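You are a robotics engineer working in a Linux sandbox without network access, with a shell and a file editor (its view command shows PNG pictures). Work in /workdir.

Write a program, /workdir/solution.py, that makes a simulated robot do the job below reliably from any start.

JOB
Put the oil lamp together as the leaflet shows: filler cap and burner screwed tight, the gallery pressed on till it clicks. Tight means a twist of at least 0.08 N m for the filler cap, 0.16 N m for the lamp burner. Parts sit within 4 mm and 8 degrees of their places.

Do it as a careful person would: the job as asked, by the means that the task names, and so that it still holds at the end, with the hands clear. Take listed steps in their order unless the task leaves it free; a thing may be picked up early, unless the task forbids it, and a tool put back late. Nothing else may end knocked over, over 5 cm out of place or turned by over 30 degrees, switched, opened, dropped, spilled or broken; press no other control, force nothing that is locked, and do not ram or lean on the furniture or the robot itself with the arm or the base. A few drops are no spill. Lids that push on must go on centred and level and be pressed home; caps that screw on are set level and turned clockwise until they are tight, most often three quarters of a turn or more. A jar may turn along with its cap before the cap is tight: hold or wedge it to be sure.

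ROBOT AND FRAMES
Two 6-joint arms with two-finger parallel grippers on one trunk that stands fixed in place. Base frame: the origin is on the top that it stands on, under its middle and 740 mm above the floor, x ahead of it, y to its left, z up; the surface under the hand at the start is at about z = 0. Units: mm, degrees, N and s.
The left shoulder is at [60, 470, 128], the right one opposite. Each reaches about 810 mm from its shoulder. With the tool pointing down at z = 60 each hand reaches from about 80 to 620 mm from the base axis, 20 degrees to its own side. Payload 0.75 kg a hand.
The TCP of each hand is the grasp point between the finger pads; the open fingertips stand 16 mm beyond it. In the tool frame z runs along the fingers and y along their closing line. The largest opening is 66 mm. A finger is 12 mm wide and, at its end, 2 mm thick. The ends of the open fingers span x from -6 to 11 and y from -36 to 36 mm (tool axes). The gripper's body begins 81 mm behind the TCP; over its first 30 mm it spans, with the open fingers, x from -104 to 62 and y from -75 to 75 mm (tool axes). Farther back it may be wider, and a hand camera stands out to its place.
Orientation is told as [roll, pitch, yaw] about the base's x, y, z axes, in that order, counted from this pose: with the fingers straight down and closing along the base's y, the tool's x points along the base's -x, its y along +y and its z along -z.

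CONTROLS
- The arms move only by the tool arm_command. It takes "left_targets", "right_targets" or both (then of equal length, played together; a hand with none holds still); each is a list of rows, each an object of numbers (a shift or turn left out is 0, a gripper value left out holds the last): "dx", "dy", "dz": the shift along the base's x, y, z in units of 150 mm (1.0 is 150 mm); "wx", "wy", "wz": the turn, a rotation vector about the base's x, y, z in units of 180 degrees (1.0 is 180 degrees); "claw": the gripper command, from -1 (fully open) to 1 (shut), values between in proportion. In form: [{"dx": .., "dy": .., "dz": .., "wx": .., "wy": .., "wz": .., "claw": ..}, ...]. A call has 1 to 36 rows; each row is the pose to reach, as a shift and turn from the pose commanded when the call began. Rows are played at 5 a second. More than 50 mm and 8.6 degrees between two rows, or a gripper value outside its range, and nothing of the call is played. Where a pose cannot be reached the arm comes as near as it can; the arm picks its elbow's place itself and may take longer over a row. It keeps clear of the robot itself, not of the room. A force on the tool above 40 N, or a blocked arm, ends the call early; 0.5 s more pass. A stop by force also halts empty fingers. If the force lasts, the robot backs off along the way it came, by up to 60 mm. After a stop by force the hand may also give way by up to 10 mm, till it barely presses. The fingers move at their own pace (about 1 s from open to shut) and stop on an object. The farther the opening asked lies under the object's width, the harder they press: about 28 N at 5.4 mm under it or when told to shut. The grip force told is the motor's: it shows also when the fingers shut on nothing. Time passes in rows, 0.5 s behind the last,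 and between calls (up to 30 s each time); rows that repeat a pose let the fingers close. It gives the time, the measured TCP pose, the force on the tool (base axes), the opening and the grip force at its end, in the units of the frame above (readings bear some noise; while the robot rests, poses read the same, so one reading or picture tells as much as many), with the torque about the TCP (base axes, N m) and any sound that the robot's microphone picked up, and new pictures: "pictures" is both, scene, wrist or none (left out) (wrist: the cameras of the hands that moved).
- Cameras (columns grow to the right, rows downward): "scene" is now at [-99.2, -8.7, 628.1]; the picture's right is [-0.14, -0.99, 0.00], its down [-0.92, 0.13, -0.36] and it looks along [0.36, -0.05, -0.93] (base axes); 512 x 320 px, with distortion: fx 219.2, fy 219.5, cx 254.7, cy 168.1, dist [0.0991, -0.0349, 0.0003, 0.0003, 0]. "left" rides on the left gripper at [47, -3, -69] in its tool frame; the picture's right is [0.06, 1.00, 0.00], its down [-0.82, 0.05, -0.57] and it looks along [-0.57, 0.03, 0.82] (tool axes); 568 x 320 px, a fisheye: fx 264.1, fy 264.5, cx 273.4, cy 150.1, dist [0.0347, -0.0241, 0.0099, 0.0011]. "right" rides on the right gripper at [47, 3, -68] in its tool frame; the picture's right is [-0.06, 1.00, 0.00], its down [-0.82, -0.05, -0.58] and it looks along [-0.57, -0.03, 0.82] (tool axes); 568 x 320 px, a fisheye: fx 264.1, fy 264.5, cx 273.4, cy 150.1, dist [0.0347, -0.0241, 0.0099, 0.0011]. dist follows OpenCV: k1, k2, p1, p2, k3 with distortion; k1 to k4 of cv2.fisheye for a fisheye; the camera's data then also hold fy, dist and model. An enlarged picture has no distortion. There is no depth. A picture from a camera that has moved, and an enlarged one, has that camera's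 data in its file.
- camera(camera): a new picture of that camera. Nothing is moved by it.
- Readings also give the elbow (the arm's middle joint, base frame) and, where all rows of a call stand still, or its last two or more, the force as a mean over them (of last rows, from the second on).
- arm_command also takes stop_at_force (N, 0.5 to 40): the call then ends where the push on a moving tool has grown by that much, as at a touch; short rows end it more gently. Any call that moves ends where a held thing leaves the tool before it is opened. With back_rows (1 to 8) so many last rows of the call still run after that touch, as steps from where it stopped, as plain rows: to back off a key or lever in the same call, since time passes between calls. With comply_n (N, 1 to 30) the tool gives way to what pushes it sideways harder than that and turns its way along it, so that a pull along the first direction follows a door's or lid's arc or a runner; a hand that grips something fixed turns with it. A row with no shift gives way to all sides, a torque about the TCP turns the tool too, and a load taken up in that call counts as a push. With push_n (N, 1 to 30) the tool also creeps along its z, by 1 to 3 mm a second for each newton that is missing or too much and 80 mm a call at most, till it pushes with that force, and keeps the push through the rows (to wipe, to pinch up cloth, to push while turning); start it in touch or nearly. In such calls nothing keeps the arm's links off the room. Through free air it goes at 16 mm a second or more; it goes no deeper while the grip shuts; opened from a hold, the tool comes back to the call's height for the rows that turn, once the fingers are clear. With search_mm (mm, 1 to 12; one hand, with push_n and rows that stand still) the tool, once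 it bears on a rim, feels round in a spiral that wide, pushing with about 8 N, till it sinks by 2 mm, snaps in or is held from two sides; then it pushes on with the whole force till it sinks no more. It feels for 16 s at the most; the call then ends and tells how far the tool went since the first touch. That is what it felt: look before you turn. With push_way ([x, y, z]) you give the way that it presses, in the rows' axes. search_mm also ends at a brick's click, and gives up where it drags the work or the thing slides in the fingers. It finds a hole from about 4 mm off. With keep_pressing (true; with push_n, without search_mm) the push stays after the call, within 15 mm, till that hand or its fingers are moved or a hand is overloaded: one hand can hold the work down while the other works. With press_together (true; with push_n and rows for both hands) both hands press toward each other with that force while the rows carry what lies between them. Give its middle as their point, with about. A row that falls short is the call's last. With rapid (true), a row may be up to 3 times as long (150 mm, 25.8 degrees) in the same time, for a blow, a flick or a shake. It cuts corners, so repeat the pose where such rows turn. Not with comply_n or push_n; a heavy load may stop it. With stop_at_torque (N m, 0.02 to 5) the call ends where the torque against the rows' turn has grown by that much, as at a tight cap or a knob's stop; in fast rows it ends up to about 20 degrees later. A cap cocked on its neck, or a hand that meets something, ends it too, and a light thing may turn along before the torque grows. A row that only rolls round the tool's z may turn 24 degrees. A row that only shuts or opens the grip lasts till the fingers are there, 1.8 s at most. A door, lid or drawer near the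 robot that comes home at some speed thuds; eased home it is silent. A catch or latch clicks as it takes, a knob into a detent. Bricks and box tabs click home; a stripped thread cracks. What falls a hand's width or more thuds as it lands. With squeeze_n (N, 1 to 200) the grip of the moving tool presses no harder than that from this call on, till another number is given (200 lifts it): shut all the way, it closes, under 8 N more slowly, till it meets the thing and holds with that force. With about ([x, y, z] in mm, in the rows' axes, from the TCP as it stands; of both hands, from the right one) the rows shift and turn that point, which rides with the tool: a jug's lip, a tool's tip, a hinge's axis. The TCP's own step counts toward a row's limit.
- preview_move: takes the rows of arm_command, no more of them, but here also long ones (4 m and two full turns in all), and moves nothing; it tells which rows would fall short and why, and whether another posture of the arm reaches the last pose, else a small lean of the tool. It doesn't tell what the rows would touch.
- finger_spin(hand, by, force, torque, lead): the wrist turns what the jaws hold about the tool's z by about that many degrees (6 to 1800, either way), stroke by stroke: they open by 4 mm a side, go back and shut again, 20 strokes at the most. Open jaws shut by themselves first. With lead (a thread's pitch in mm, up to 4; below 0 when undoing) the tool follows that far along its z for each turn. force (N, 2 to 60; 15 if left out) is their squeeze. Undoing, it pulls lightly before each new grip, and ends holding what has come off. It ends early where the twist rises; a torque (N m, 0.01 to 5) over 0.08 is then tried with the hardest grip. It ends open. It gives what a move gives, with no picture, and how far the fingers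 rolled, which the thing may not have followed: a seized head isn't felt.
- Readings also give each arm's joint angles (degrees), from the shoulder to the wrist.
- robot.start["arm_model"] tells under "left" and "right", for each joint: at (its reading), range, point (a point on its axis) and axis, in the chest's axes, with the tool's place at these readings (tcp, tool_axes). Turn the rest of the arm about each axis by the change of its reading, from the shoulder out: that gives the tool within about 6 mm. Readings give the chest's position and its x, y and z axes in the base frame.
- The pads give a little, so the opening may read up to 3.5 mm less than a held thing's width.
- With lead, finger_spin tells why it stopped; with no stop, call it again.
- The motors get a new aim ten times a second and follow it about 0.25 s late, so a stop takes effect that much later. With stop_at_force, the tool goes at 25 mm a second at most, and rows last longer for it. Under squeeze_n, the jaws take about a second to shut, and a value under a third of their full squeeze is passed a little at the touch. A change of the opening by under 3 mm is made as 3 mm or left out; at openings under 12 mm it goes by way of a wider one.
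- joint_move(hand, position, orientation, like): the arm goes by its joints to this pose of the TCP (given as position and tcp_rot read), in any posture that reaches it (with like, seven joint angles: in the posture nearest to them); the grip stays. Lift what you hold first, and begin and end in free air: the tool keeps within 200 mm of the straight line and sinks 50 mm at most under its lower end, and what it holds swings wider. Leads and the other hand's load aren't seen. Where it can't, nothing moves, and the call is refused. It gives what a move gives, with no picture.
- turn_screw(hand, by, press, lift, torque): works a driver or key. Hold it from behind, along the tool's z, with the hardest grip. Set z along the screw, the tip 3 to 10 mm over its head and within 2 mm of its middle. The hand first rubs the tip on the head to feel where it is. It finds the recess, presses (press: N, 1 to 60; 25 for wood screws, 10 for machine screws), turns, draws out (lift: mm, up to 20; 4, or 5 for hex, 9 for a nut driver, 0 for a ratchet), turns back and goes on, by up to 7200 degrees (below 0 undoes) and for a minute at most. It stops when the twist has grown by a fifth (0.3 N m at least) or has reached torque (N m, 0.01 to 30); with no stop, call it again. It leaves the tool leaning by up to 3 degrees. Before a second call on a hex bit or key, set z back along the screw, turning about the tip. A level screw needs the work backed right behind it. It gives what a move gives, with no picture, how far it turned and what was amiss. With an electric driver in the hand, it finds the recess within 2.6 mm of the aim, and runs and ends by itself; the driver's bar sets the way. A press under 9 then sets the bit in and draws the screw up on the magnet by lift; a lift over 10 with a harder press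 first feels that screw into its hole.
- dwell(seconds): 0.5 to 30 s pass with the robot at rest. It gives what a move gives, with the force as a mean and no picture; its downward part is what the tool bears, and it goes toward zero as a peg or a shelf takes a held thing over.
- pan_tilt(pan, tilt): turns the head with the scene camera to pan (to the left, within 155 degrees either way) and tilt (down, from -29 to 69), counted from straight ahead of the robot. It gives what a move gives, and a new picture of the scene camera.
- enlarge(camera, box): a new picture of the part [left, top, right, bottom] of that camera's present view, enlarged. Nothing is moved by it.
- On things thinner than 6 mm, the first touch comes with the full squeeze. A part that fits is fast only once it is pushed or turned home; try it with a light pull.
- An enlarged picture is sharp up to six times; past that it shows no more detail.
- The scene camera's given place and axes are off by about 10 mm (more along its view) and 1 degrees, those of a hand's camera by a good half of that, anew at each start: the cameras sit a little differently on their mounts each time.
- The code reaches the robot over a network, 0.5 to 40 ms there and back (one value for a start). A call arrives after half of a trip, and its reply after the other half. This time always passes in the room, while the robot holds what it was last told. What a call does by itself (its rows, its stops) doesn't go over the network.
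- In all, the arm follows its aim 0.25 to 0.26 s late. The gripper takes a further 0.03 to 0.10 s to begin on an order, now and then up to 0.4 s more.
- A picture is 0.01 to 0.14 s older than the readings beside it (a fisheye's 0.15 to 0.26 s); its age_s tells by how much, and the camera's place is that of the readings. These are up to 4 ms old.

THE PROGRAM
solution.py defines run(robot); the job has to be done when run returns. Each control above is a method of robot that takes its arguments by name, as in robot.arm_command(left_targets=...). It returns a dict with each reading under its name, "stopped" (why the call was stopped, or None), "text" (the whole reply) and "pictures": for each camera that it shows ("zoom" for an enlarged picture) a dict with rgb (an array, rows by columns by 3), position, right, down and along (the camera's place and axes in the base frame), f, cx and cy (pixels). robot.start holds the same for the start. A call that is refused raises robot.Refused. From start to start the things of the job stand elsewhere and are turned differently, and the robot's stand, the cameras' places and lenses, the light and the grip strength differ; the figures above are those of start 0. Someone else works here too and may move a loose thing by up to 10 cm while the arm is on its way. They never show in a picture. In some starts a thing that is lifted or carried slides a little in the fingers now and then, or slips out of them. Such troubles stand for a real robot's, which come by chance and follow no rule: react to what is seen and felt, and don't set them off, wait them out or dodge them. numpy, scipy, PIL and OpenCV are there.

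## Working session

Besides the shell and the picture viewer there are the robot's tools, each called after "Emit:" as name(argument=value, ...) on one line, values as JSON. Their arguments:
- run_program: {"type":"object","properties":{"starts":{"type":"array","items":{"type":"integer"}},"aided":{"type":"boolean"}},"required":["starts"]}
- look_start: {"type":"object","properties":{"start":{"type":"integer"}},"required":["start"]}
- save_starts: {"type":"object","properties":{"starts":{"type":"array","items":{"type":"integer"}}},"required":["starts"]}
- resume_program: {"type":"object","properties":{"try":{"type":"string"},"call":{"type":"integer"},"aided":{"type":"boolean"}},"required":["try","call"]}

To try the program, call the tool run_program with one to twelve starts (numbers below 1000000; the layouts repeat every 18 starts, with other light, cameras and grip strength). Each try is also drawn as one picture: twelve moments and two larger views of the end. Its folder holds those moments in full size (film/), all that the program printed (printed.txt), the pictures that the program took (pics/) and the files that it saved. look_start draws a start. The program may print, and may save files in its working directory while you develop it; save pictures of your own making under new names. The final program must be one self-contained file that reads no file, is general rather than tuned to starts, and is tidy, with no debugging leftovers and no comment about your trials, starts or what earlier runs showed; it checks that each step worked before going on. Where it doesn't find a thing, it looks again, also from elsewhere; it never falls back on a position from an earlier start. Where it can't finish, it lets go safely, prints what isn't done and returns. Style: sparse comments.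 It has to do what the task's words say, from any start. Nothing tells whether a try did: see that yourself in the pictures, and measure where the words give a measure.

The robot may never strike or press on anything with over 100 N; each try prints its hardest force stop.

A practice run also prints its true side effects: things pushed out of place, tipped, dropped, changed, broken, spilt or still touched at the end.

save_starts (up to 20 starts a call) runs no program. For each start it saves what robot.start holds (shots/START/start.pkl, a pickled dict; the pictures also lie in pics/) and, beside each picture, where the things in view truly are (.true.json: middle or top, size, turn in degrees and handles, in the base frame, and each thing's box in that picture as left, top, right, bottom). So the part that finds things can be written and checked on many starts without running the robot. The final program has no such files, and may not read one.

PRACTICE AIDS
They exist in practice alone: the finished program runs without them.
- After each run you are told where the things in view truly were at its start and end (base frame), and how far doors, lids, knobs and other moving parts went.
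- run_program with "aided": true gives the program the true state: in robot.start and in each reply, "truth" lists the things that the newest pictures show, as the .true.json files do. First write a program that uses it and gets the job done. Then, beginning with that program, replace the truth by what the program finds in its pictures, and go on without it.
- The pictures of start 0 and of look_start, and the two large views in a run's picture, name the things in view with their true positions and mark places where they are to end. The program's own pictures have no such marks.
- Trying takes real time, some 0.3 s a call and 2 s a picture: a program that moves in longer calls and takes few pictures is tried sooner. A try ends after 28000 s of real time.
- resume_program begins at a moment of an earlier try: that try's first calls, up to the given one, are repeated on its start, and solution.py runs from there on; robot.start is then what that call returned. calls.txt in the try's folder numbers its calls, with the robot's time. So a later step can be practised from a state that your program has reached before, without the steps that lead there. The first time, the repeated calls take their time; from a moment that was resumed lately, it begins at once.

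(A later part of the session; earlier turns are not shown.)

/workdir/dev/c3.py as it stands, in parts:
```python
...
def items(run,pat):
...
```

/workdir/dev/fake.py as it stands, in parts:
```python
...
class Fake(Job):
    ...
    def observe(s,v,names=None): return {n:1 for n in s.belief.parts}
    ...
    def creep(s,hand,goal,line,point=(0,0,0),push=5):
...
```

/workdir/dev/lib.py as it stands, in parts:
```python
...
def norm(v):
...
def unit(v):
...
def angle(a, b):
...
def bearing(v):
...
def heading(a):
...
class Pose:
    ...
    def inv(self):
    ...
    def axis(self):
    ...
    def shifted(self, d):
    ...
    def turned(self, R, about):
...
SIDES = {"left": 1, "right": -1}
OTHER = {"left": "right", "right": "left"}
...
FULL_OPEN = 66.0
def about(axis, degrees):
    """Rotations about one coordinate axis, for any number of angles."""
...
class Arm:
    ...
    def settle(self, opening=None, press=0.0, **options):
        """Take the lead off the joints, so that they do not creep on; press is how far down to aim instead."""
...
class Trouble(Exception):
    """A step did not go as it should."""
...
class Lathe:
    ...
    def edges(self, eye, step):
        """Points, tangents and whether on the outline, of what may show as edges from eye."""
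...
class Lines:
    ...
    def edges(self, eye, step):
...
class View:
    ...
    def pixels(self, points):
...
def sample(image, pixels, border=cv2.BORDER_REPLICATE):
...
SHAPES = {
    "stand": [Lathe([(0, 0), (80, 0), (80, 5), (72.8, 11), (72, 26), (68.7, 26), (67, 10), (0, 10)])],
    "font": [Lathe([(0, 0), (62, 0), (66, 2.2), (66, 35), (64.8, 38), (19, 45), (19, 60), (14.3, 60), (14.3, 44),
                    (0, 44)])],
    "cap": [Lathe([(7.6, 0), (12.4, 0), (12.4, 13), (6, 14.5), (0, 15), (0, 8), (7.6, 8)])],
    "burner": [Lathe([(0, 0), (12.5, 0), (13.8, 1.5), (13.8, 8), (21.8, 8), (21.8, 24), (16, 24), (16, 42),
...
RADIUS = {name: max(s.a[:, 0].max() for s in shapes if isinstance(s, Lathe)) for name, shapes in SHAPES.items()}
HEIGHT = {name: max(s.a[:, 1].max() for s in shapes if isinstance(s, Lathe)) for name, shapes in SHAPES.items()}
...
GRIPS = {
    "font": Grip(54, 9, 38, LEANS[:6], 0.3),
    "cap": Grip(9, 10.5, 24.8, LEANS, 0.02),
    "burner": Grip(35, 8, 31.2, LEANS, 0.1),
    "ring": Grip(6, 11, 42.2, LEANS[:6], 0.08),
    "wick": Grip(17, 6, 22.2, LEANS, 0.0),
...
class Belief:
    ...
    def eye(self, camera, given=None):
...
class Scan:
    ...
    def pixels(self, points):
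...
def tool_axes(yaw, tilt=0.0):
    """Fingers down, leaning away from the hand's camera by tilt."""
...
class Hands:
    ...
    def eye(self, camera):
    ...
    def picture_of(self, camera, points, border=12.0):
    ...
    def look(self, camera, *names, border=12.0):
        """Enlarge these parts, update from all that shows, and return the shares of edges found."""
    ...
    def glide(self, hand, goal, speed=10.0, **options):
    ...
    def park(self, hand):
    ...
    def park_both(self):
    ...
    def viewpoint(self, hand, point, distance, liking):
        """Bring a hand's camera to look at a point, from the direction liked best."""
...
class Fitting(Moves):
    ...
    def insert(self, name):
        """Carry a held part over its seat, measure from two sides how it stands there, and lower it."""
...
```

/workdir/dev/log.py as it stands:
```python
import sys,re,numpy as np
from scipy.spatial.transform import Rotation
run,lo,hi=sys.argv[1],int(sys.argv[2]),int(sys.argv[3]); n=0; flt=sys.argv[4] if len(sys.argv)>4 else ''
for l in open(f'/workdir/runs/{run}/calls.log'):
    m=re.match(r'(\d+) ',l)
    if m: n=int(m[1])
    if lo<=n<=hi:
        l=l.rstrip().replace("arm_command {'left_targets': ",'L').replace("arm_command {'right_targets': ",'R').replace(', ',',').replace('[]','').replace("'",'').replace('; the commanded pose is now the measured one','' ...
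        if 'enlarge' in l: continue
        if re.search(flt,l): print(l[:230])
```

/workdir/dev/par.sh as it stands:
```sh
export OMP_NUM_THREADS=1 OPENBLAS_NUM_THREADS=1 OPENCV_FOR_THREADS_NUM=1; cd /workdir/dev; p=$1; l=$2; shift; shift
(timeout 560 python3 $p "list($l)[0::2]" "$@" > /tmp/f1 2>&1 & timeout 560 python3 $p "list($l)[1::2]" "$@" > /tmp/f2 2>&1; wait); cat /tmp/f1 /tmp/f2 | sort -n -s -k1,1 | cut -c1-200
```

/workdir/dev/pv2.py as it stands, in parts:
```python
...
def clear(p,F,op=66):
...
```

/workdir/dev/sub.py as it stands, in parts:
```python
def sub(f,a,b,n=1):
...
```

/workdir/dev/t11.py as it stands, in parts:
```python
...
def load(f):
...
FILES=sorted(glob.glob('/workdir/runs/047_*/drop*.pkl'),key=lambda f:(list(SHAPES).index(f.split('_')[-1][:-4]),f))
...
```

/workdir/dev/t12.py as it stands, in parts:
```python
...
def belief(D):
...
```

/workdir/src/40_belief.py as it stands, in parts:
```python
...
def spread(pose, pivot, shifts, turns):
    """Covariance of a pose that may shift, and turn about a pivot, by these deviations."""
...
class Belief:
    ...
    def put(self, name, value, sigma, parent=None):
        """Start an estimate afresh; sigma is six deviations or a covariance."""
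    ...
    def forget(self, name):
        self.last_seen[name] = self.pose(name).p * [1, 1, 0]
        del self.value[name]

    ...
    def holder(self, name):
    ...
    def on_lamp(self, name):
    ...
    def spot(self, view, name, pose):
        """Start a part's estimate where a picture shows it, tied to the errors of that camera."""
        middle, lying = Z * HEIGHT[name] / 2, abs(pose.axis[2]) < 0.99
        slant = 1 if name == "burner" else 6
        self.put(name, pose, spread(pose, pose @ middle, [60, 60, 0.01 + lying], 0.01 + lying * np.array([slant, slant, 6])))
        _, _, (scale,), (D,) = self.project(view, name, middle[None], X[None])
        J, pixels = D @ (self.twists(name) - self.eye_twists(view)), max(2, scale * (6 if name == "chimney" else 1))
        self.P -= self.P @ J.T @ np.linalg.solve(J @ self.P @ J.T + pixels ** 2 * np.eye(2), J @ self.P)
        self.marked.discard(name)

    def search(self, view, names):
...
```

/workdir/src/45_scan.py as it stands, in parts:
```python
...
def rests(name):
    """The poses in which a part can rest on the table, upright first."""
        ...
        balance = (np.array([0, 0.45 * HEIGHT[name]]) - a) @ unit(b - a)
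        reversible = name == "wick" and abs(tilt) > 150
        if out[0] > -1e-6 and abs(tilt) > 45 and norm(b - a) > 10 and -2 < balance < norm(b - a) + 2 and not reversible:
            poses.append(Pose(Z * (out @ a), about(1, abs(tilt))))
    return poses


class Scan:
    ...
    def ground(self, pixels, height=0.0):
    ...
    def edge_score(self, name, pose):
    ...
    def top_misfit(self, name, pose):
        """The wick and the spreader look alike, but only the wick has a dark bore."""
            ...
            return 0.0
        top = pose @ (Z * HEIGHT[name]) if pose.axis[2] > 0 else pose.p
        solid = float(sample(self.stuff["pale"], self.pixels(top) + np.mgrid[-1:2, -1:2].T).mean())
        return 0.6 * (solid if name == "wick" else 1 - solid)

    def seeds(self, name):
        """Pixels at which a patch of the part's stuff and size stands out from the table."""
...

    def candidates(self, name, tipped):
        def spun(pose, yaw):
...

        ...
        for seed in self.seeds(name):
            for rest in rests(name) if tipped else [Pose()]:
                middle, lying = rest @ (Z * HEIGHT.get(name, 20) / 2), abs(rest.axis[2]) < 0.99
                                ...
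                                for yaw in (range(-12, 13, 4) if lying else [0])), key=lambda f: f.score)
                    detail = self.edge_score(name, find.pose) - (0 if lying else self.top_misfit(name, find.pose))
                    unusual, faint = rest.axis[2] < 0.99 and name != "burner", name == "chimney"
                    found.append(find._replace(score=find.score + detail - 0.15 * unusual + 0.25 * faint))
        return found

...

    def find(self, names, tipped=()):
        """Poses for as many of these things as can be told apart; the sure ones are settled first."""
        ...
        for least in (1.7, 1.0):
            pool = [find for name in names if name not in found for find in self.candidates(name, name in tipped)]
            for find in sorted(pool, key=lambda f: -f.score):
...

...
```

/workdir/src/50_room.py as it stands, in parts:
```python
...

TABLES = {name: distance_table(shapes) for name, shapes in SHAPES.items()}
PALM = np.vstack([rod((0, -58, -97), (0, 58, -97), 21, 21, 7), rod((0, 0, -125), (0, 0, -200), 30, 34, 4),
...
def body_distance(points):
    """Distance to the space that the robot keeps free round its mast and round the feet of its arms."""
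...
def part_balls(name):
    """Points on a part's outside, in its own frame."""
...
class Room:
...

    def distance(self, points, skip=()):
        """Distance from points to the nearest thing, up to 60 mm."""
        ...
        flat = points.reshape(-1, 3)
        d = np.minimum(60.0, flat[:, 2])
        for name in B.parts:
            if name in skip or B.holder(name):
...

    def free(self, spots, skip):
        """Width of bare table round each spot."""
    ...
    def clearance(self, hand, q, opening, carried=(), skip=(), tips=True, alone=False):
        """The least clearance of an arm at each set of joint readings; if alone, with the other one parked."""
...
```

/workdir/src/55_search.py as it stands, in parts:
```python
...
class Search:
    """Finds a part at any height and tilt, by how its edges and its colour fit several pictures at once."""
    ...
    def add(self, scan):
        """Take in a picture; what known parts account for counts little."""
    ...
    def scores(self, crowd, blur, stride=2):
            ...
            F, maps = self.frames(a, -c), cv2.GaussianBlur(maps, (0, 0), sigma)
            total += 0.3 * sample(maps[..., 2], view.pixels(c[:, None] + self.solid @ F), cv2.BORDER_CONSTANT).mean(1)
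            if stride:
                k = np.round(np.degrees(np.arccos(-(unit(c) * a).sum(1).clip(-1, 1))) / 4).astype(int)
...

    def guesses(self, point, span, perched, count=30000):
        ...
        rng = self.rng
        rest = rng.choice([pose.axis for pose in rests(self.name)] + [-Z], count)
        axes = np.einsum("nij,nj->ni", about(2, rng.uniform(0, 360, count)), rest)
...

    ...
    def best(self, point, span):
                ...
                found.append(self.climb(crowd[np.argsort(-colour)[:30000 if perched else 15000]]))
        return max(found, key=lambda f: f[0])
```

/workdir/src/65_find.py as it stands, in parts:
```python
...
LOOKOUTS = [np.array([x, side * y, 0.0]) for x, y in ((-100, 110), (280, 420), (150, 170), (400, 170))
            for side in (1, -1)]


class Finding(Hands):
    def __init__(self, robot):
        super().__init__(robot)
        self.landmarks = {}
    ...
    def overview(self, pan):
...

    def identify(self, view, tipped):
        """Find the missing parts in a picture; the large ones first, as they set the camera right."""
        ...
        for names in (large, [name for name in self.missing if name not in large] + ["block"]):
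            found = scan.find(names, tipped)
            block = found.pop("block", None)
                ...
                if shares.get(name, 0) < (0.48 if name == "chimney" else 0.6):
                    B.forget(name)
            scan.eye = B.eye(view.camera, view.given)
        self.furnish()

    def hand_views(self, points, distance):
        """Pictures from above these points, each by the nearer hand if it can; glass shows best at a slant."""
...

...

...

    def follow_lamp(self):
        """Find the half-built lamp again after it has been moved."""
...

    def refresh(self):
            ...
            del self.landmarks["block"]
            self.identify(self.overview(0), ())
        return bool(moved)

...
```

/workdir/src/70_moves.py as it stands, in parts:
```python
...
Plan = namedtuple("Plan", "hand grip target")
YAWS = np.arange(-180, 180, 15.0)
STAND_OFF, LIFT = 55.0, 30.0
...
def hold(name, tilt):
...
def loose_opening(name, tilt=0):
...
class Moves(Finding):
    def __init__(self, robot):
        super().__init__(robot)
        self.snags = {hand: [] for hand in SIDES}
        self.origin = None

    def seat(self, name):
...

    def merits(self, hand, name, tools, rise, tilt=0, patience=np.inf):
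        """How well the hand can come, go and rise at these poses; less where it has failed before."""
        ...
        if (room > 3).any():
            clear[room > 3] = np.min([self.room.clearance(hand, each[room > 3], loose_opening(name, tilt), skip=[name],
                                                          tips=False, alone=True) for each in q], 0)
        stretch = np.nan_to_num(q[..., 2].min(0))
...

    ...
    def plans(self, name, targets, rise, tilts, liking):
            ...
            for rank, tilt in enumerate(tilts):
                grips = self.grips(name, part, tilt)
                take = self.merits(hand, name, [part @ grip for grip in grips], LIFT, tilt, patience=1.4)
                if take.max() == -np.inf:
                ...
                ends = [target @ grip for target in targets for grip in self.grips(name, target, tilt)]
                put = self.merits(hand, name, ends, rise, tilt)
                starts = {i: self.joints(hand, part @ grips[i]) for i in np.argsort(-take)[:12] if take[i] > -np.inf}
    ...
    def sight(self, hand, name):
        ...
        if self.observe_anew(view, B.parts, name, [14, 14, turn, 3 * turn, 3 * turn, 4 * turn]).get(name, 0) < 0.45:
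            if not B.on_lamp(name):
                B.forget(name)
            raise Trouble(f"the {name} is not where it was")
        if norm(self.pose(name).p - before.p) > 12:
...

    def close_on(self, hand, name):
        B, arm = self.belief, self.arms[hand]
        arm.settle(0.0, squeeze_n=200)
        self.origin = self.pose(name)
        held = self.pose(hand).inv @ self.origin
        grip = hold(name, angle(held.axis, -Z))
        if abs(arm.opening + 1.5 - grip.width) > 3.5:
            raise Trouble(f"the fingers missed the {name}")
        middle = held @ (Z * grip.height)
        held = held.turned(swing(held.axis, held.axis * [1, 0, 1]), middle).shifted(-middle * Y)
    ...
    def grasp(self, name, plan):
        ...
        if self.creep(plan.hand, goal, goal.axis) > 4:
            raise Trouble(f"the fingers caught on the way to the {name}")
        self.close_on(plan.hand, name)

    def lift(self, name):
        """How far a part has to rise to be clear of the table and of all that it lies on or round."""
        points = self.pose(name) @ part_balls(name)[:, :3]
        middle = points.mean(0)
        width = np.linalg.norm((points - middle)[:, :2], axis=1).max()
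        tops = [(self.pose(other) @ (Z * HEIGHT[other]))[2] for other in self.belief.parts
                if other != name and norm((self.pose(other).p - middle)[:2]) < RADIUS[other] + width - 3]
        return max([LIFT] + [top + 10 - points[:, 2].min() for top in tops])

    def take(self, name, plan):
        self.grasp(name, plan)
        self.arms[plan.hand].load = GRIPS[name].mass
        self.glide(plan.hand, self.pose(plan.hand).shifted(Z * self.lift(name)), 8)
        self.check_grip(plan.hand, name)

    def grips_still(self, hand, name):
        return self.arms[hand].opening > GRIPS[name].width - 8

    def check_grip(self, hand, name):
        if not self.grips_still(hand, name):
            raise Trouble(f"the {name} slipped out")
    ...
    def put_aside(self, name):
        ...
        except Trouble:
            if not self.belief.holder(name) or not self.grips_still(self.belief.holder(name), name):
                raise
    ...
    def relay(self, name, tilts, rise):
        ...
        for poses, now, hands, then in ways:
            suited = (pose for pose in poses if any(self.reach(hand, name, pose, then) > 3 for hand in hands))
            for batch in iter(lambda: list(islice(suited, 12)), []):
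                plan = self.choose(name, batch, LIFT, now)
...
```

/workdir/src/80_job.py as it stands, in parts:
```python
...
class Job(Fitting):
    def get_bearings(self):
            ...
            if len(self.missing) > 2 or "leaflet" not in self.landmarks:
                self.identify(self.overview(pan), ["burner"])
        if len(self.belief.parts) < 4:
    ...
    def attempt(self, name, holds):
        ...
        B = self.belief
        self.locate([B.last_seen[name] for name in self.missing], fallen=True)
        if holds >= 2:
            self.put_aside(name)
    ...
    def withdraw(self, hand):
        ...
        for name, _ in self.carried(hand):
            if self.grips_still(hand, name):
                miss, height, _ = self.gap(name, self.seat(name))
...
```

View /workdir/pics/a.png

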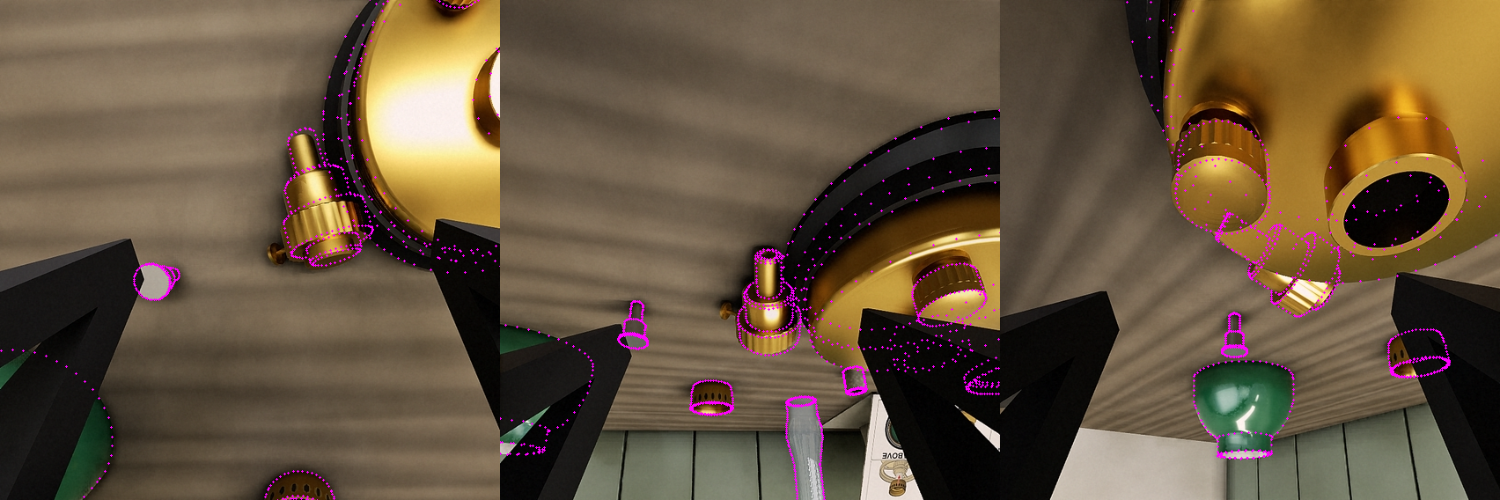

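```bash
cd /workdir
python3 dev/log.py 047_start29 628 641 'ov|#' | cut -c1-110; python3 dev/log.py 047_start29 678 700 'ov|#' | cut -c1-110;  python3 dev/log.py 047_start29 855 868 'ov|#' | cut -c1-110; python3 dev/log.py 047_start27 178 188 'ov|#' | cut -c1-110; python3 dev/log.py 047_start33 116 125 'ov|#' | cut -c1-110; python3 dev/log.py 047_start34 215 263 'ov|#|squeeze' | cut -c1-130
```

```text
   ov142 right f894 fon100 bur79 rin90 wic97
# joint wick right [0.5 1.1 1.4] truth [377.0,-59.0,123.0] t178 [110.0,137.0] est [371.7 -58.7 123.5]
   ov143 left f1582 bur79 rin84 wic90
# joint wick left [0.2 0.7 1.3] truth [377.0,-59.0,123.0] t178 [110.0,136.0] est [372.4 -58.8 123.1]
   ov144 right f1008 fon80 bur78 rin87 wic79
   ov145 right f1008 fon81 bur78 rin87 wic82
# mounted wick truth [377.0,-59.0,123.0] t180 [110.0,136.0] est [372.5 -58.5 122.4]
# mount spreader
# grasp spreader right 10
   ov146 right f1266 spr22
   ov147 right f1266 spr24
# recover 147 ",line 2203,in attempt |     self.fetch(name) |     ~~~~~~~~~~^^^^^^ |   File "/workdir/dev/lib.
# recover 153 Traceback (most recent call last): |   File "/workdir/dev/lib.py",line 2250,in persist |     ret
   ov154 right f348 sta82 fon58 bur67 rin63 gal81 sha97
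   ov155 right f424 sta88 fon63 bur42 rin67 wic78 gal87 chi87
   ov156 right f383 sta93 fon59 rin82 gal82
   ov157 right f1295 sta94 fon100 spr81
   ov166 right f396 sta88 fon57 bur69 rin86 wic65 spr54 gal85
   ov167 right f449 sta82 fon58 bur67 rin78 spr62 gal87 sha97
# grasp spreader right 10
   ov168 right f1223 sta100 spr33
   ov169 right f1223 sta100 spr29
# recover 169 ",line 2203,in attempt |     self.fetch(name) |     ~~~~~~~~~~^^^^^^ |   File "/workdir/dev/lib.
# grasp cap left 50
   ov50 left f1236 cap42
   ov51 left f1236 cap33
# recover 51 ne 1963,in fetch |     self.relay(name,tilts,rise) |     ~~~~~~~~~~^^^^^^^^^^^^^^^^^^^ |   File "
   ov37 right f634 sta98 fon55
   ov38 right f634 sta99 fon59
# joint font right [1.6 0.2 1.4] truth [176.0,3.0,40.0] t0 [10.0,70.0] est [180.5   0.4  40.2]
   ov39 left f452 sta94 fon79
   ov40 left f452 sta93 fon78
# mounted font truth [176.0,3.0,40.0] t0 [10.0,70.0] est [179.7   1.4  40. ]
# mount cap
# grasp cap right 0
   ov41 right f1108 cap12
   ov42 right f1108 cap13
# recover 42 ib.py",line 2203,in attempt |     self.fetch(name) |     ~~~~~~~~~~^^^^^^ |   File "/workdir/dev/
# grasp cap right 50
   ov57 scene f731 sta88 fon75 cap62 wic78 gal76 chi69 sha88
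# recover 57 /workdir/dev/lib.py",line 2203,in attempt |     self.fetch(name) |     ~~~~~~~~~~^^^^^^ |   File "/workdir/dev/lib.py
# grasp cap right 0
   ov58 right f1185 cap58 wic100
   ov59 right f1185 cap57 wic100
   ov60 right f918 cap60 wic89
   ov61 right f918 cap60 wic91
240 R2,squeeze_n: 200} 330.0 [330.3,-100.3,19.2] [-0.4,2.3,151.4] F [-4.5,-5.8,-1.1] T [0.15,-0.19,0.03] o 13.7 33.8 
# recover 61 /workdir/dev/lib.py",line 2263,in step |     self.attempt(name,holds) |     ~~~~~~~~~~~~^^^^^^^^^^^^^ |   File "/work
   ov62 scene f758 sta82 fon81 cap62 wic84 spr74 chi17 sha89
# grasp cap right 0
   ov63 right f1188 cap49
   ov64 right f1188 cap50
   ov65 right f936 cap57 wic88
   ov66 right f936 cap58 wic90
262 R2,squeeze_n: 200} 350.9 [336.6,-103.9,18.6] [-1.8,1.7,106.2] F [-5.0,-6.5,-0.2] T [0.23,-0.23,0.04] o 14.0 32.7 
# recover 66 /workdir/dev/lib.py",line 2263,in step |     self.attempt(name,holds) |     ~~~~~~~~~~~~^^^^^^^^^^^^^ |   File "/work
```

```bash
cd /workdir && python3 dev/m2.py 300 047_29:146,147,168,169,157 047_27:50,51 047_33:41,42 047_34:58,60,65,57 && python3 dev/log.py 047_start34 173 216 'ov|#|squeeze' | cut -c1-130
```

```text
# recover 49 Traceback (most recent call last): |   File "/workdir/dev/lib.py",line 2250,in persist |     return step() |   File "
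   ov50 right f423 sta86 fon71 wic94 spr91 gal100 sha99
   ov51 right f330 sta99 fon100 wic75 spr92 chi73 sha78
   ov52 right f414 sta92 fon83 spr82 gal85 sha77
   ov53 right f1301 cap96
# grasp cap right 135
   ov54 right f1242 cap99
   ov55 right f953 cap99 bur79
205 R2,squeeze_n: 200} 282.8 [240.9,-161.7,12.9] [1.6,-43.1,-179.3] F [1.8,1.5,0.3] T [-0.03,0.17,0.02] o 23.8 32.6 
   ov56 right f1115 cap98
```

View /workdir/pics/a.png

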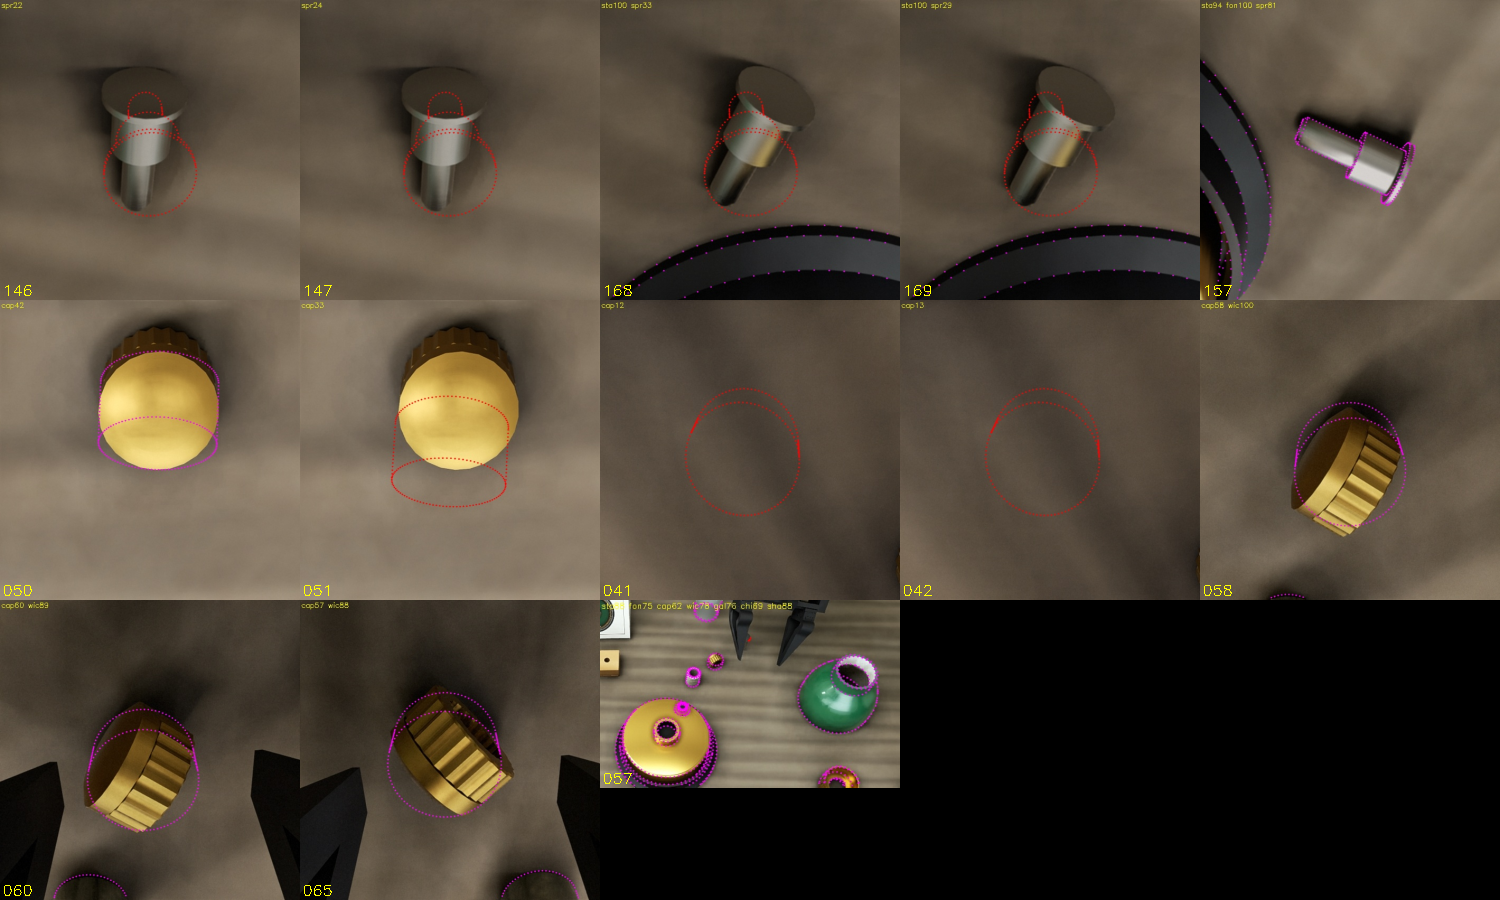

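```bash
cd /workdir && cat > /tmp/a.py <<'E'
import sys; sys.path.insert(0,'/workdir/dev')
from t11 import *
ims=[]
for i,k in ((28,2),(28,4),(28,6),(31,2),(31,4),(30,2),(30,4),(30,6),(32,2),(32,4)):
    n,t,p,last,D=load(FILES[i]); v,eye=D[k][:2]; im=v.rgb.copy()
    u=v.pixels(eye.inv@(p@(Z*30))); cv2.circle(im,tuple(int(x) for x in u),3,(255,0,255),-1)
    ims.append(im[134:434,134:434])
cv2.imwrite('/workdir/pics/a.png',np.vstack([np.hstack(ims[i:i+5]) for i in range(0,len(ims),5)])[...,::-1])
E
python3 /tmp/a.py
```

```text
(no output)
```

View /workdir/pics/a.png

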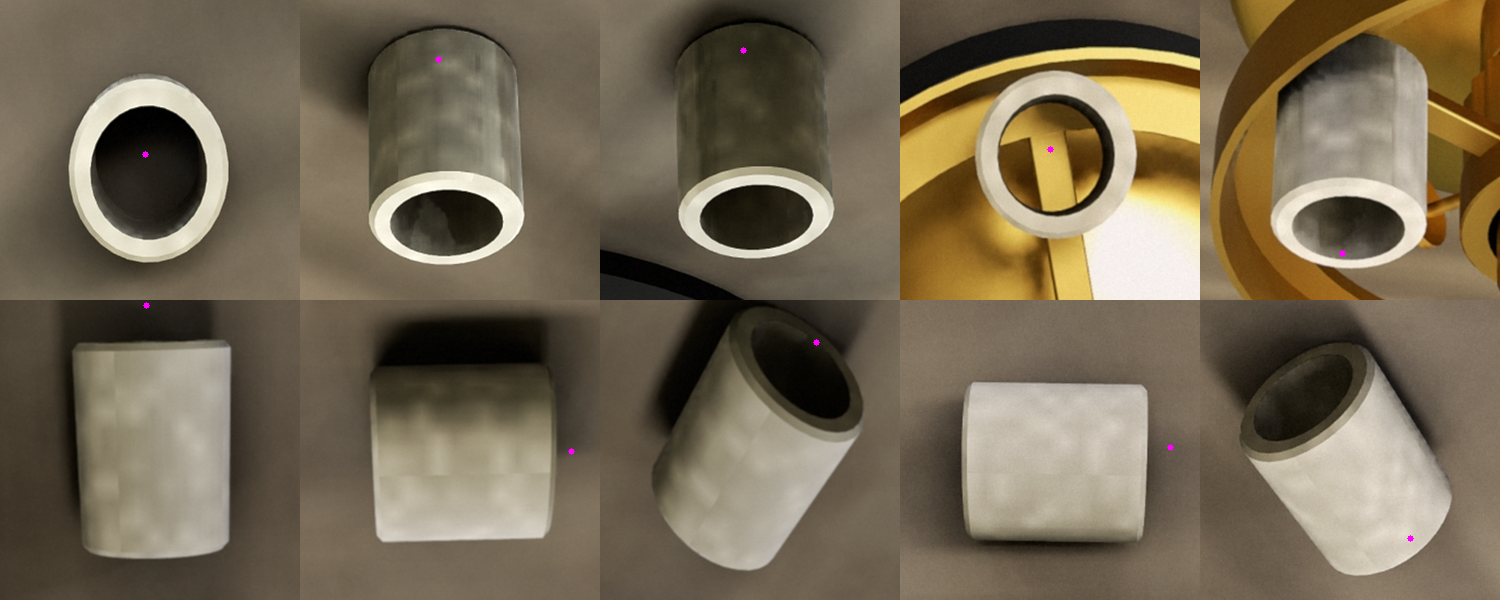

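```bash
cd /workdir && cp -r src keep/src_047 && python3 - <<'E'
import sys; sys.path.insert(0,'/workdir/dev')
from sub import sub
# scan: only the burner is looked for lying
sub('45_scan.py','def candidates(self, name, tipped):','def candidates(self, name):')
sub('45_scan.py','for rest in rests(name) if tipped else [Pose()]:','for rest in rests(name) if name == "burner" else [Pose()]:')
sub('45_scan.py','''                    detail = self.edge_score(name, find.pose) - (0 if lying else self.top_misfit(name, find.pose))
                    unusual, faint = rest.axis[2] < 0.99 and name != "burner", name == "chimney"
                    found.append(find._replace(score=find.score + detail - 0.15 * unusual + 0.25 * faint))''',
'''                    detail = self.edge_score(name, find.pose) - self.top_misfit(name, find.pose)
                    found.append(find._replace(score=find.score + detail + 0.25 * (name == "chimney")))''')
sub('45_scan.py','''        top = pose @ (Z * HEIGHT[name]) if pose.axis[2] > 0 else pose.p
        solid = float(sample(self.stuff["pale"], self.pixels(top) + np.mgrid[-1:2, -1:2].T).mean())''',
'''        solid = float(sample(self.stuff["pale"], self.pixels(pose @ (Z * HEIGHT[name])) + np.mgrid[-1:2, -1:2].T).mean())''')
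sub('45_scan.py','def find(self, names, tipped=()):','def find(self, names):')
sub('45_scan.py','self.candidates(name, name in tipped)]','self.candidates(name)]')
sub('45_scan.py','''        reversible = name == "wick" and abs(tilt) > 150
        if out[0] > -1e-6 and abs(tilt) > 45 and norm(b - a) > 10 and -2 < balance < norm(b - a) + 2 and not reversible:
            poses.append(Pose(Z * (out @ a), about(1, abs(tilt))))
    return poses''','''        if out[0] > -1e-6 and 45 < abs(tilt) < 150 and norm(b - a) > 10 and -2 < balance < norm(b - a) + 2:
            poses.append(Pose(Z * (out @ a), about(1, abs(tilt))))
    return poses + [Pose(Z * HEIGHT[name], about(1, 180))] * (name != "burner")''')
sub('40_belief.py','''        slant = 1 if name == "burner" else 6
        self.put(name, pose, spread(pose, pose @ middle, [60, 60, 0.01 + lying], 0.01 + lying * np.array([slant, slant, 6])))''',
'''        self.put(name, pose, spread(pose, pose @ middle, [60, 60, 0.01 + lying], 0.01 + lying * np.array([1, 1, 6])))''')
sub('40_belief.py','''self.last_seen[name] = self.pose(name).p * [1, 1, 0]
        del self.value[name]''','''self.last_seen[name] = self.pose(name) @ (Z * HEIGHT[name] / 2) * [1, 1, 0]
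        self.marked.discard(name)
        del self.value[name]''')
sub('40_belief.py','''np.eye(2), J @ self.P)
        self.marked.discard(name)
''','''np.eye(2), J @ self.P)
''')
sub('55_search.py','[pose.axis for pose in rests(self.name)] + [-Z]','[pose.axis for pose in rests(self.name)]')
sub('55_search.py','''            total += 0.3 * sample(maps[..., 2], view.pixels(c[:, None] + self.solid @ F), cv2.BORDER_CONSTANT).mean(1)
''','''            colour = sample(maps[..., 2], view.pixels(c[:, None] + self.solid @ F), cv2.BORDER_CONSTANT)
            total += max(0.3, 8 * blur / self.size) * colour.mean(1)
''')
sub('55_search.py','''        return max(found, key=lambda f: f[0])
''','''        score, pose = max(found, key=lambda f: f[0])
        if self.name == "wick" and pose.axis[2] < 0:
            pose = pose @ Pose(2 * self.middle, about(1, 180))
        return score, pose
''')
# side limits
sub('50_room.py','''        d = np.minimum(60.0, flat[:, 2])
''','''        d = np.minimum(flat[:, 2], ELBOW_ROOM - np.abs(flat[:, 1])).clip(max=60)
''')
sub('50_room.py','''TABLES = {''','''ELBOW_ROOM = 612.0
TABLES = {''')
# finding
s=open('/workdir/src/65_find.py').read()
a=s.index('    def hand_views'); b=s.index('    def follow_lamp')
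s=s[:a]+'''    def hand_view(self, point, distance, half, liking):
        """A picture of a point, by the nearer hand if it can."""
        for hand in sorted(SIDES, key=lambda hand: self.span(hand, point)):
            self.park(OTHER[hand])
            if self.viewpoint(hand, point, distance, lambda s: np.where(s[:, 2] < -0.62, liking(s), -99)):
                return self.picture_of(hand, [point], half)
        return None

    def look_round(self, near):
        """Pictures to search, from ever farther afield; glass shows best at a slant."""
        def from_above(points):
            steepness = 0.75 if "chimney" in self.missing else 1
            return filter(None, (self.hand_view(point, 340, 200, lambda s: -3 * np.abs(s[:, 2] + steepness))
                                 for point in points))

        if near:
            self.park_both()
            yield self.overview(0)
        yield from from_above(near + LOOKOUTS)
        for pan in (0, 60, -60):
            self.park_both()
            yield self.overview(pan)
        glimpsed = [self.belief.last_seen[name] for name in self.missing if name in self.belief.last_seen]
        yield from from_above([point + 70 * heading(a) for point in glimpsed for a in (0, 120, 240)])

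    def locate(self):
        """Find the parts that the head has not seen standing."""
        for view in self.look_round([]) if self.missing else ():
            self.identify(view)
            if not self.missing:
                return
        for name in self.missing:
            self.retrieve(name)

    def adopt(self, name, pose):
        """Take up a pose that was searched for; one near a pose of rest on the table is made that."""
        middle, shift, turn = Z * HEIGHT[name] / 2, 2.0, 3.0
        for rest in rests(name):
            if abs(angle(rest.axis, Z) - angle(pose.axis, Z)) < 7 and abs((rest @ middle - pose @ middle)[2]) < 3.5:
                rest = rest.turned(about(2, bearing(pose.axis)), 0)
                pose = rest.shifted((pose @ middle - rest @ middle) * [1, 1, 0])
                shift, turn = (0.01, 0.01) if abs(rest.axis[2]) > 0.99 else (1.0, 1.0)
        self.belief.put(name, pose, spread(pose, pose @ middle, [2, 2, shift], [turn, turn, 4]))

    def examine(self, name, point, span):
        """Look at a place from several sides. Returns whether the part was made out there."""
        search, sights = Search(name, self.room), []

        def liking(sight):
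            hidden = self.room.distance(point - sight[:, None] * np.linspace(30, 200, 9)[:, None]).min(1) < 8
            novelty = np.min([np.linalg.norm(sight - other, axis=1) for other in sights or [0 * Z]], 0)
            return 2 * novelty - sight[:, 2] * (1 if sights else 3) - 1.5 * hidden

        while len(sights) < 4:
            view = self.hand_view(point, 200 + search.size, max(100, span + search.size), liking)
            if view is None:
                break
            sights.append(unit(point - self.eye(view.camera).p))
            self.observe(view)
            search.add(self.scan(view))
            if len(sights) > 1:
                score, pose = search.best(point, span)
                if score < 0.5 * FAIR_SCORE[name] and len(sights) > 2:
                    break
                self.adopt(name, pose)
                if score / FAIR_SCORE[name] + self.look(view.camera, name, border=25).get(name, 0) > 1.55:
                    return True
                del self.belief.value[name]
        return False

    def leads(self, name):
        """Places where a lost part may be, and how far round them: patches of its colour, the lamp, its last place."""
        B, near = self.belief, 30 + np.hypot(RADIUS[name], HEIGHT[name] / 2)
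        last = [B.last_seen[name]] if name in B.last_seen else []
        for count, view in enumerate(self.look_round(last)):
            scan = self.scan(view)
            spots = scan.ground(scan.seeds(name), min(RADIUS[name], HEIGHT[name] / 2))
            spots = [spot for spot in spots if body_distance(spot) > -25 and abs(spot[1]) < 520]
            yield from ((spot, near) for spot in spots[:1])
            if count == 0 and last:
                if "stand" in B.value and norm(self.pose("stand").p - last[0]) < 280:
                    yield self.pose("stand").p + Z * (50 + 50 * B.on_lamp("burner")), near + 60
                yield last[0] + Z * 20, near + 60
            yield from ((spot, near) for spot in spots[1:3])

    def retrieve(self, name):
        """Find a part that may have fallen or been knocked over."""
        tried = []
        for point, span in self.leads(name):
            if all(norm((point - before)[:2]) + span / 2 > reach for before, reach in tried):
                if self.examine(name, point, span):
                    return
                tried.append((point, span))
                if len(tried) == 8:
                    break
        raise Trouble(f"cannot find the {name}")

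'''+s[b:]
s=s.replace('def identify(self, view, tipped):','def identify(self, view):').replace('scan.find(names, tipped)','scan.find(names)').replace('self.identify(self.overview(0), ())','self.identify(self.overview(0))')
s=s.replace('''                B.forget(name)
                self.locate([poses[name].p])
''','''                B.forget(name)
                self.identify(self.picture_of("scene", [poses[name].p + Z * 30], 150))
                if name in self.missing:
                    self.retrieve(name)
''')
s=s.replace('''            for side in (1, -1)]

''','''            for side in (1, -1)]

# The search's score for a part that is really there; glass and bright steel show few edges.
FAIR_SCORE = {name: 0.9 for name in SHAPES} | {"cap": 1.1, "chimney": 0.62, "spreader": 0.55}

''',1)
open('/workdir/src/65_find.py','w').write(s)
sub('80_job.py','self.identify(self.overview(pan), ["burner"])','self.identify(self.overview(pan))')
sub('80_job.py','''        self.locate([B.last_seen[name] for name in self.missing], fallen=True)
''','''        for lost in self.missing:
            self.retrieve(lost)
''')
# moves
sub('70_moves.py','''    def merits(self, hand, name, tools, rise, tilt=0, patience=np.inf):''','''    def merits(self, hand, name, tools, rise, opening=None, patience=np.inf):''')
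sub('70_moves.py','''            clear[room > 3] = np.min([self.room.clearance(hand, each[room > 3], loose_opening(name, tilt), skip=[name],
                                                          tips=False, alone=True) for each in q], 0)''',
'''            clear[room > 3] = np.min([self.room.clearance(hand, each[room > 3], opening or loose_opening(name),
                                                          skip=[name], tips=False, alone=True) for each in q], 0)''')
sub('70_moves.py','''                grips = self.grips(name, part, tilt)
                take = self.merits(hand, name, [part @ grip for grip in grips], LIFT, tilt, patience=1.4)''','''                grips, opening = self.grips(name, part, tilt), loose_opening(name, tilt)
                take = self.merits(hand, name, [part @ grip for grip in grips], LIFT, opening, patience=1.4)''')
sub('70_moves.py','put = self.merits(hand, name, ends, rise, tilt)','put = self.merits(hand, name, ends, rise, opening)')
sub('70_moves.py','''        self.origin = None
''','''        self.origin, self.width = None, 0.0
''')
sub('70_moves.py','''    def close_on(self, hand, name):
        B, arm = self.belief, self.arms[hand]
        arm.settle(0.0, squeeze_n=200)
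        self.origin = self.pose(name)
        held = self.pose(hand).inv @ self.origin
        grip = hold(name, angle(held.axis, -Z))
        if abs(arm.opening + 1.5 - grip.width) > 3.5:
            raise Trouble(f"the fingers missed the {name}")
''','''    def lose(self, name, why):
        """Give up a step, and the belief of where a loose part is."""
        if not self.belief.on_lamp(name):
            self.belief.forget(name)
        raise Trouble(why)

    def shut(self, hand, name):
        """Shut the fingers on a part. Returns its pose in the tool's frame."""
        self.arms[hand].settle(0.0, squeeze_n=200)
        self.origin, self.width = self.pose(name), self.arms[hand].opening
        return self.pose(hand).inv @ self.origin

    def close_on(self, hand, name):
        B, held = self.belief, self.shut(hand, name)
        grip = hold(name, angle(held.axis, -Z))
        if abs(self.width + 1.5 - grip.width) > 3.5:
            self.lose(name, f"the fingers missed the {name}")
''')
sub('70_moves.py','''            if not B.on_lamp(name):
                B.forget(name)
            raise Trouble(f"the {name} is not where it was")''','''            self.lose(name, f"the {name} is not where it was")''')
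sub('70_moves.py','''            raise Trouble(f"the fingers caught on the way to the {name}")''','''            self.lose(name, f"the fingers caught on the way to the {name}")''')
sub('70_moves.py','''    def grips_still(self, hand, name):
        return self.arms[hand].opening > GRIPS[name].width - 8
''','''    def grips_still(self, hand):
        return self.arms[hand].opening > max(2.5, self.width - 6.5)
''')
sub('70_moves.py','if not self.grips_still(hand, name):','if not self.grips_still(hand):')
sub('70_moves.py','self.grips_still(self.belief.holder(name), name)','self.grips_still(self.belief.holder(name))')
sub('80_job.py','if self.grips_still(hand, name):','if self.grips_still(hand):')
s=open('/workdir/src/70_moves.py').read()
a=s.index('    def lift(self'); b=s.index('    def grips_still')
s=s[:a]+'''    def lift(self, name):
        """How far a part has to rise to be clear of the table and of all that it lies on or round."""
        points = self.pose(name) @ part_balls(name)[:, :3]
        middle = self.pose(name) @ (Z * HEIGHT[name] / 2)
        drops = np.arange(5, 180, 5.0)
        under = np.vstack([points, (points + middle) / 2, middle])[None] + (drops[::-1, None, None] - 90) * Z
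        touches = self.room.distance(under, [name], table=False).min(1) < 1
        return max(LIFT, (drops[::-1] - 90)[touches].max(initial=0) + 12)

    def raise_held(self, hand, name):
        self.arms[hand].load = GRIPS[name].mass
        self.glide(hand, self.pose(hand).shifted(Z * self.lift(name)), 8)
        self.check_grip(hand, name)

    def take(self, name, plan):
        self.grasp(name, plan)
        self.raise_held(plan.hand, name)

'''+s[b:]
s=s.replace('''        self.snags = {hand: [] for hand in SIDES}
        raise Trouble(f"no way to take the {name}")
''','''        self.move_clear(name)

    def roomy(self, name, pose):
        return self.room.free(pose @ part_balls(name)[:, :3] * [1, 1, 0], name).min() > 12

    def pinches(self, name):
        """Any holds on a fallen part that will do to move it, by the opening that they need."""
        part, found = self.pose(name), {}
        outline = np.vstack([np.linspace(s.a, s.b, 30).reshape(-1, 2) for s in SHAPES[name]])
        for height in np.linspace(0.1, 0.9, 9) * HEIGHT[name]:
            across = 2 * outline[np.abs(outline[:, 1] - height) < 7, 0].max()
            for yaw, tilt in product(YAWS, (0, 20, -20, 40, 55)):
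                R = tool_axes(yaw, tilt)
                askew = abs(R[:, 1] @ part.axis)
                width = across if askew < 0.27 else askew * HEIGHT[name] + 2 * RADIUS[name] * np.sqrt(1 - askew ** 2)
                if width < 56 and (askew < 0.27 or abs(height - HEIGHT[name] / 2) < 1):
                    tool = Pose(part @ (Z * height) - 8 * R[:, 2], R)
                    lowest = min((tool @ np.array([x, 0, 14.5]))[2] for x in (-3, 8.5))
                    found.setdefault(5 * round(width / 5) + 12, []).append(part.inv @ tool.shifted(Z * max(0, 2.5 - lowest)))
        return found

    def move_clear(self, name):
        """Take a part that no proper grip gets at in any way, and put it down in the open."""
        B, part, found = self.belief, self.pose(name), []
        middle = Z * HEIGHT[name] / 2
        for (opening, grips), hand in product(self.pinches(name).items(), SIDES):
            merits = self.merits(hand, name, [part @ grip for grip in grips], self.lift(name), min(opening, FULL_OPEN), 1.4)
            found += [(merit - norm(grip.p - middle) / 60 - opening / 40 - abs(grip.R[2, 1]), opening, Plan(hand, grip, part))
                      for merit, grip in zip(merits, grips) if merit > -np.inf]
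        if not found:
            self.snags = {hand: [] for hand in SIDES}
            raise Trouble(f"no way to take the {name}")
        _, opening, plan = max(found, key=lambda f: f[0])
        resting = part.shifted(-Z * (part @ part_balls(name)[:, :3])[:, 2].min())
        targets = [pose for pose in laid_out(name, resting, self.spots(name)[:8]) if self.roomy(name, pose)]
        goal = self.reach_for(name, plan, min(opening, FULL_OPEN))
        self.creep(plan.hand, goal, goal.axis)
        held = self.shut(plan.hand, name)
        if not self.grips_still(plan.hand):
            self.lose(name, f"the fingers missed the {name}")
        B.put(name, held, spread(held, 0, [2, 2, 2], [5, 5, 5]), plan.hand)
        self.raise_held(plan.hand, name)
        self.set_down(name, targets)
        B.forget(name)
        self.retrieve(name)
''')
s=s.replace('''            suited = (pose for pose in poses if any(self.reach(hand, name, pose, then) > 3 for hand in hands))''','''            suited = (pose for pose in poses
                      if self.roomy(name, pose) and any(self.reach(hand, name, pose, then) > 3 for hand in hands))''')
open('/workdir/src/70_moves.py','w').write(s)
sub('50_room.py','def distance(self, points, skip=()):','def distance(self, points, skip=(), table=True):')
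sub('50_room.py','np.minimum(flat[:, 2], ELBOW_ROOM','np.minimum(flat[:, 2] if table else 60, ELBOW_ROOM')
E
cat dev/fake.py dev/t9.py; python3 build.py
```

```text
"""Kinematic stand-in: checks planning on the layouts, no pictures."""
import sys,json,glob; sys.path.insert(0,'/workdir/dev')
from harness import *
import lib
class Robot:
    class Refused(Exception): pass
    def __init__(s,i): s.start=pickle.load(open(f'/workdir/shots/{i}/start.pkl','rb'))
def setq(a,q):
    p=forward(a.side,q); S=a.link.state
    S[a.name+'_position']=p.p+a.shoulder; S[a.name+'_tcp_rot']=Rotation.from_matrix(p.R@DOWN).as_euler('xyz',degrees=True)
    S[a.name+'_joint angles']=np.insert(q,2,0); a.aim=p
def fplay(a,path,hold=2,opening=None,**k):
    setq(a,path[-1]); a.link.rows+=len(path)
    if opening is not None: a.link.state[a.name+'_opening']=opening
def fsettle(a,opening=None,**k):
    if opening is not None: a.link.state[a.name+'_opening']=opening
def froll(a,deg,step,**k):
    q=a.q; q[5]-=a.side*deg; setq(a,q)
Arm.play=fplay; Arm.settle=fsettle; Arm.roll=froll; Arm.send=lambda *a,**k:None
class Fake(Job):
    def __init__(s,i,rng=None,wild=False):
        super().__init__(Robot(i)); s.wild=wild; s.link.rows=0; s.log=[]; s.rng=rng
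        T={}
        for f in glob.glob(f'/workdir/runs/03[67]_start{i+18}/tiles.pkl'): T=pickle.load(open(f,'rb'))[1]
        s.T=T
        if rng:
            for h in SIDES:
                s.belief.value[h+' joints']=rng.normal(size=6)*[.3,.4,.4,1.5,2,2]
                s.belief.value[h+' base']=s.belief.value[h+' base'].shifted(rng.normal(size=3)*[6,3,2])
    def overview(s,pan): return None
    def identify(s,view,tipped):
        T=s.T
        for n in SHAPES:
            t=T[n]
            if t['tilt']<30: s.belief.put(n,Pose(np.r_[t['centre'][:2],0],about(2,t['yaw'])),[1]*6)
            else:
                r=rests(n)[1]; hd=s.rng.uniform(0,360) if s.wild else t['yaw']-57; R=about(2,hd); p=Pose(R=R)@r; m=p@(Z*34); s.belief.put(n,p.shifted((np.array(t['centre'])-m)*[1,1,0]),[1]*6)
        s.landmarks={'leaflet':0,'block':0}; s.furnish()
    def landmark(s,n,h):
        c=np.array(s.T[n]['centre'],float)
        return c if n=='block' else np.array([[c[0]-93,c[1]+y,0] for y in (-210,0,220)])
    def picture(s,*a): return None
    def observe(s,v,names=None): return {n:1 for n in s.belief.parts}
    def refresh(s): return False
    def find_fingers(s,h): return 1
    def mark(s,n): s.belief.marked.add(n)
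    def creep(s,hand,goal,line,point=(0,0,0),push=5):
        s.glide(hand,goal); return 0
    def close_on(s,hand,n):
        s.arms[hand].settle=lambda *a,**k:None; s.link.state[hand+'_opening']=hold(n,angle((s.pose(hand).inv@s.pose(n)).axis,-Z)).width-1.5
        super().close_on(hand,n); del s.arms[hand].settle
    def take(s,n,plan):
        s.log.append(f'{n[:3]}:{plan.hand[0].upper()}{angle(plan.grip.axis,-Z):.0f}'); super().take(n,plan)
    def watch(s,h,n):
        r=super().watch(h,n); s.log[-1]+='' if r else '(blind)'; return r
    def press(s,*a): pass
    def stroke(s,hand,n):
        sp=s.roll_room(hand,n)[0]-25; s.arms[hand].roll(max(sp,0),8); s.turned=getattr(s,'turned',0)+max(sp,0); s.k=getattr(s,'k',0)+1
        if s.turned>1080: s.log[-1]+=f'x{s.k}e{s.arms[hand].q[2]:.0f}'; s.turned=s.k=0; return True
        return False
    def tighten(s,*a): return 1
    def snap(s,n):
        h=super().snap(n); s.link.heard='snap'; s.log[-1]+=f'+{h[0]}{angle(s.pose(h).axis,-Z):.0f}'; return h
    def check_seat(s,h,n): s.belief.put(n,Pose(SEATS[n].at,s.belief.value[n].R),[.3]*6,SEATS[n].on)
HEAD={}
if __name__=='__main__':
    import io,contextlib
    seed=int(sys.argv[1])
    for i in map(int,sys.argv[2:]):
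        t=time.time(); J=Fake(i,np.random.default_rng(seed*100+i),seed>=10); o=io.StringIO()
        with contextlib.redirect_stdout(o): J.assemble()
        print(i,f'{time.time()-t:.0f}s',J.link.rows,' '.join(J.log),*[l for l in o.getvalue().split('\n') if l and 'is on' not in l and 'put together' not in l][:4],flush=True)
import sys; sys.path.insert(0,'/workdir/dev')
from fake import *
name=sys.argv[1]; xy=np.array(eval(sys.argv[2]),float)
print([round(angle(r.axis,Z)) for r in rests(name)])
for ri,r in enumerate(rests(name)[1:]):
  for hd in range(0,360,45):
    J=Fake(10,np.random.default_rng(hd)); J.identify(None,None); J.park_both()
    for n in ('font','cap','burner','ring','wick'):
        if n!=name: J.belief.put(n,Pose(SEATS[n].at),[.3]*6,SEATS[n].on)
    p=Pose(R=about(2,hd))@r; m=p@(Z*HEIGHT[name]/2); J.belief.put(name,p.shifted(np.r_[xy-m[:2],0]),[1]*6)
    t=time.time()
    try: J.fetch(name); e='ok'
    except Trouble as x: e=x
    print(round(angle(r.axis,Z)),hd,J.log,e,f'{time.time()-t:.0f}s')
```

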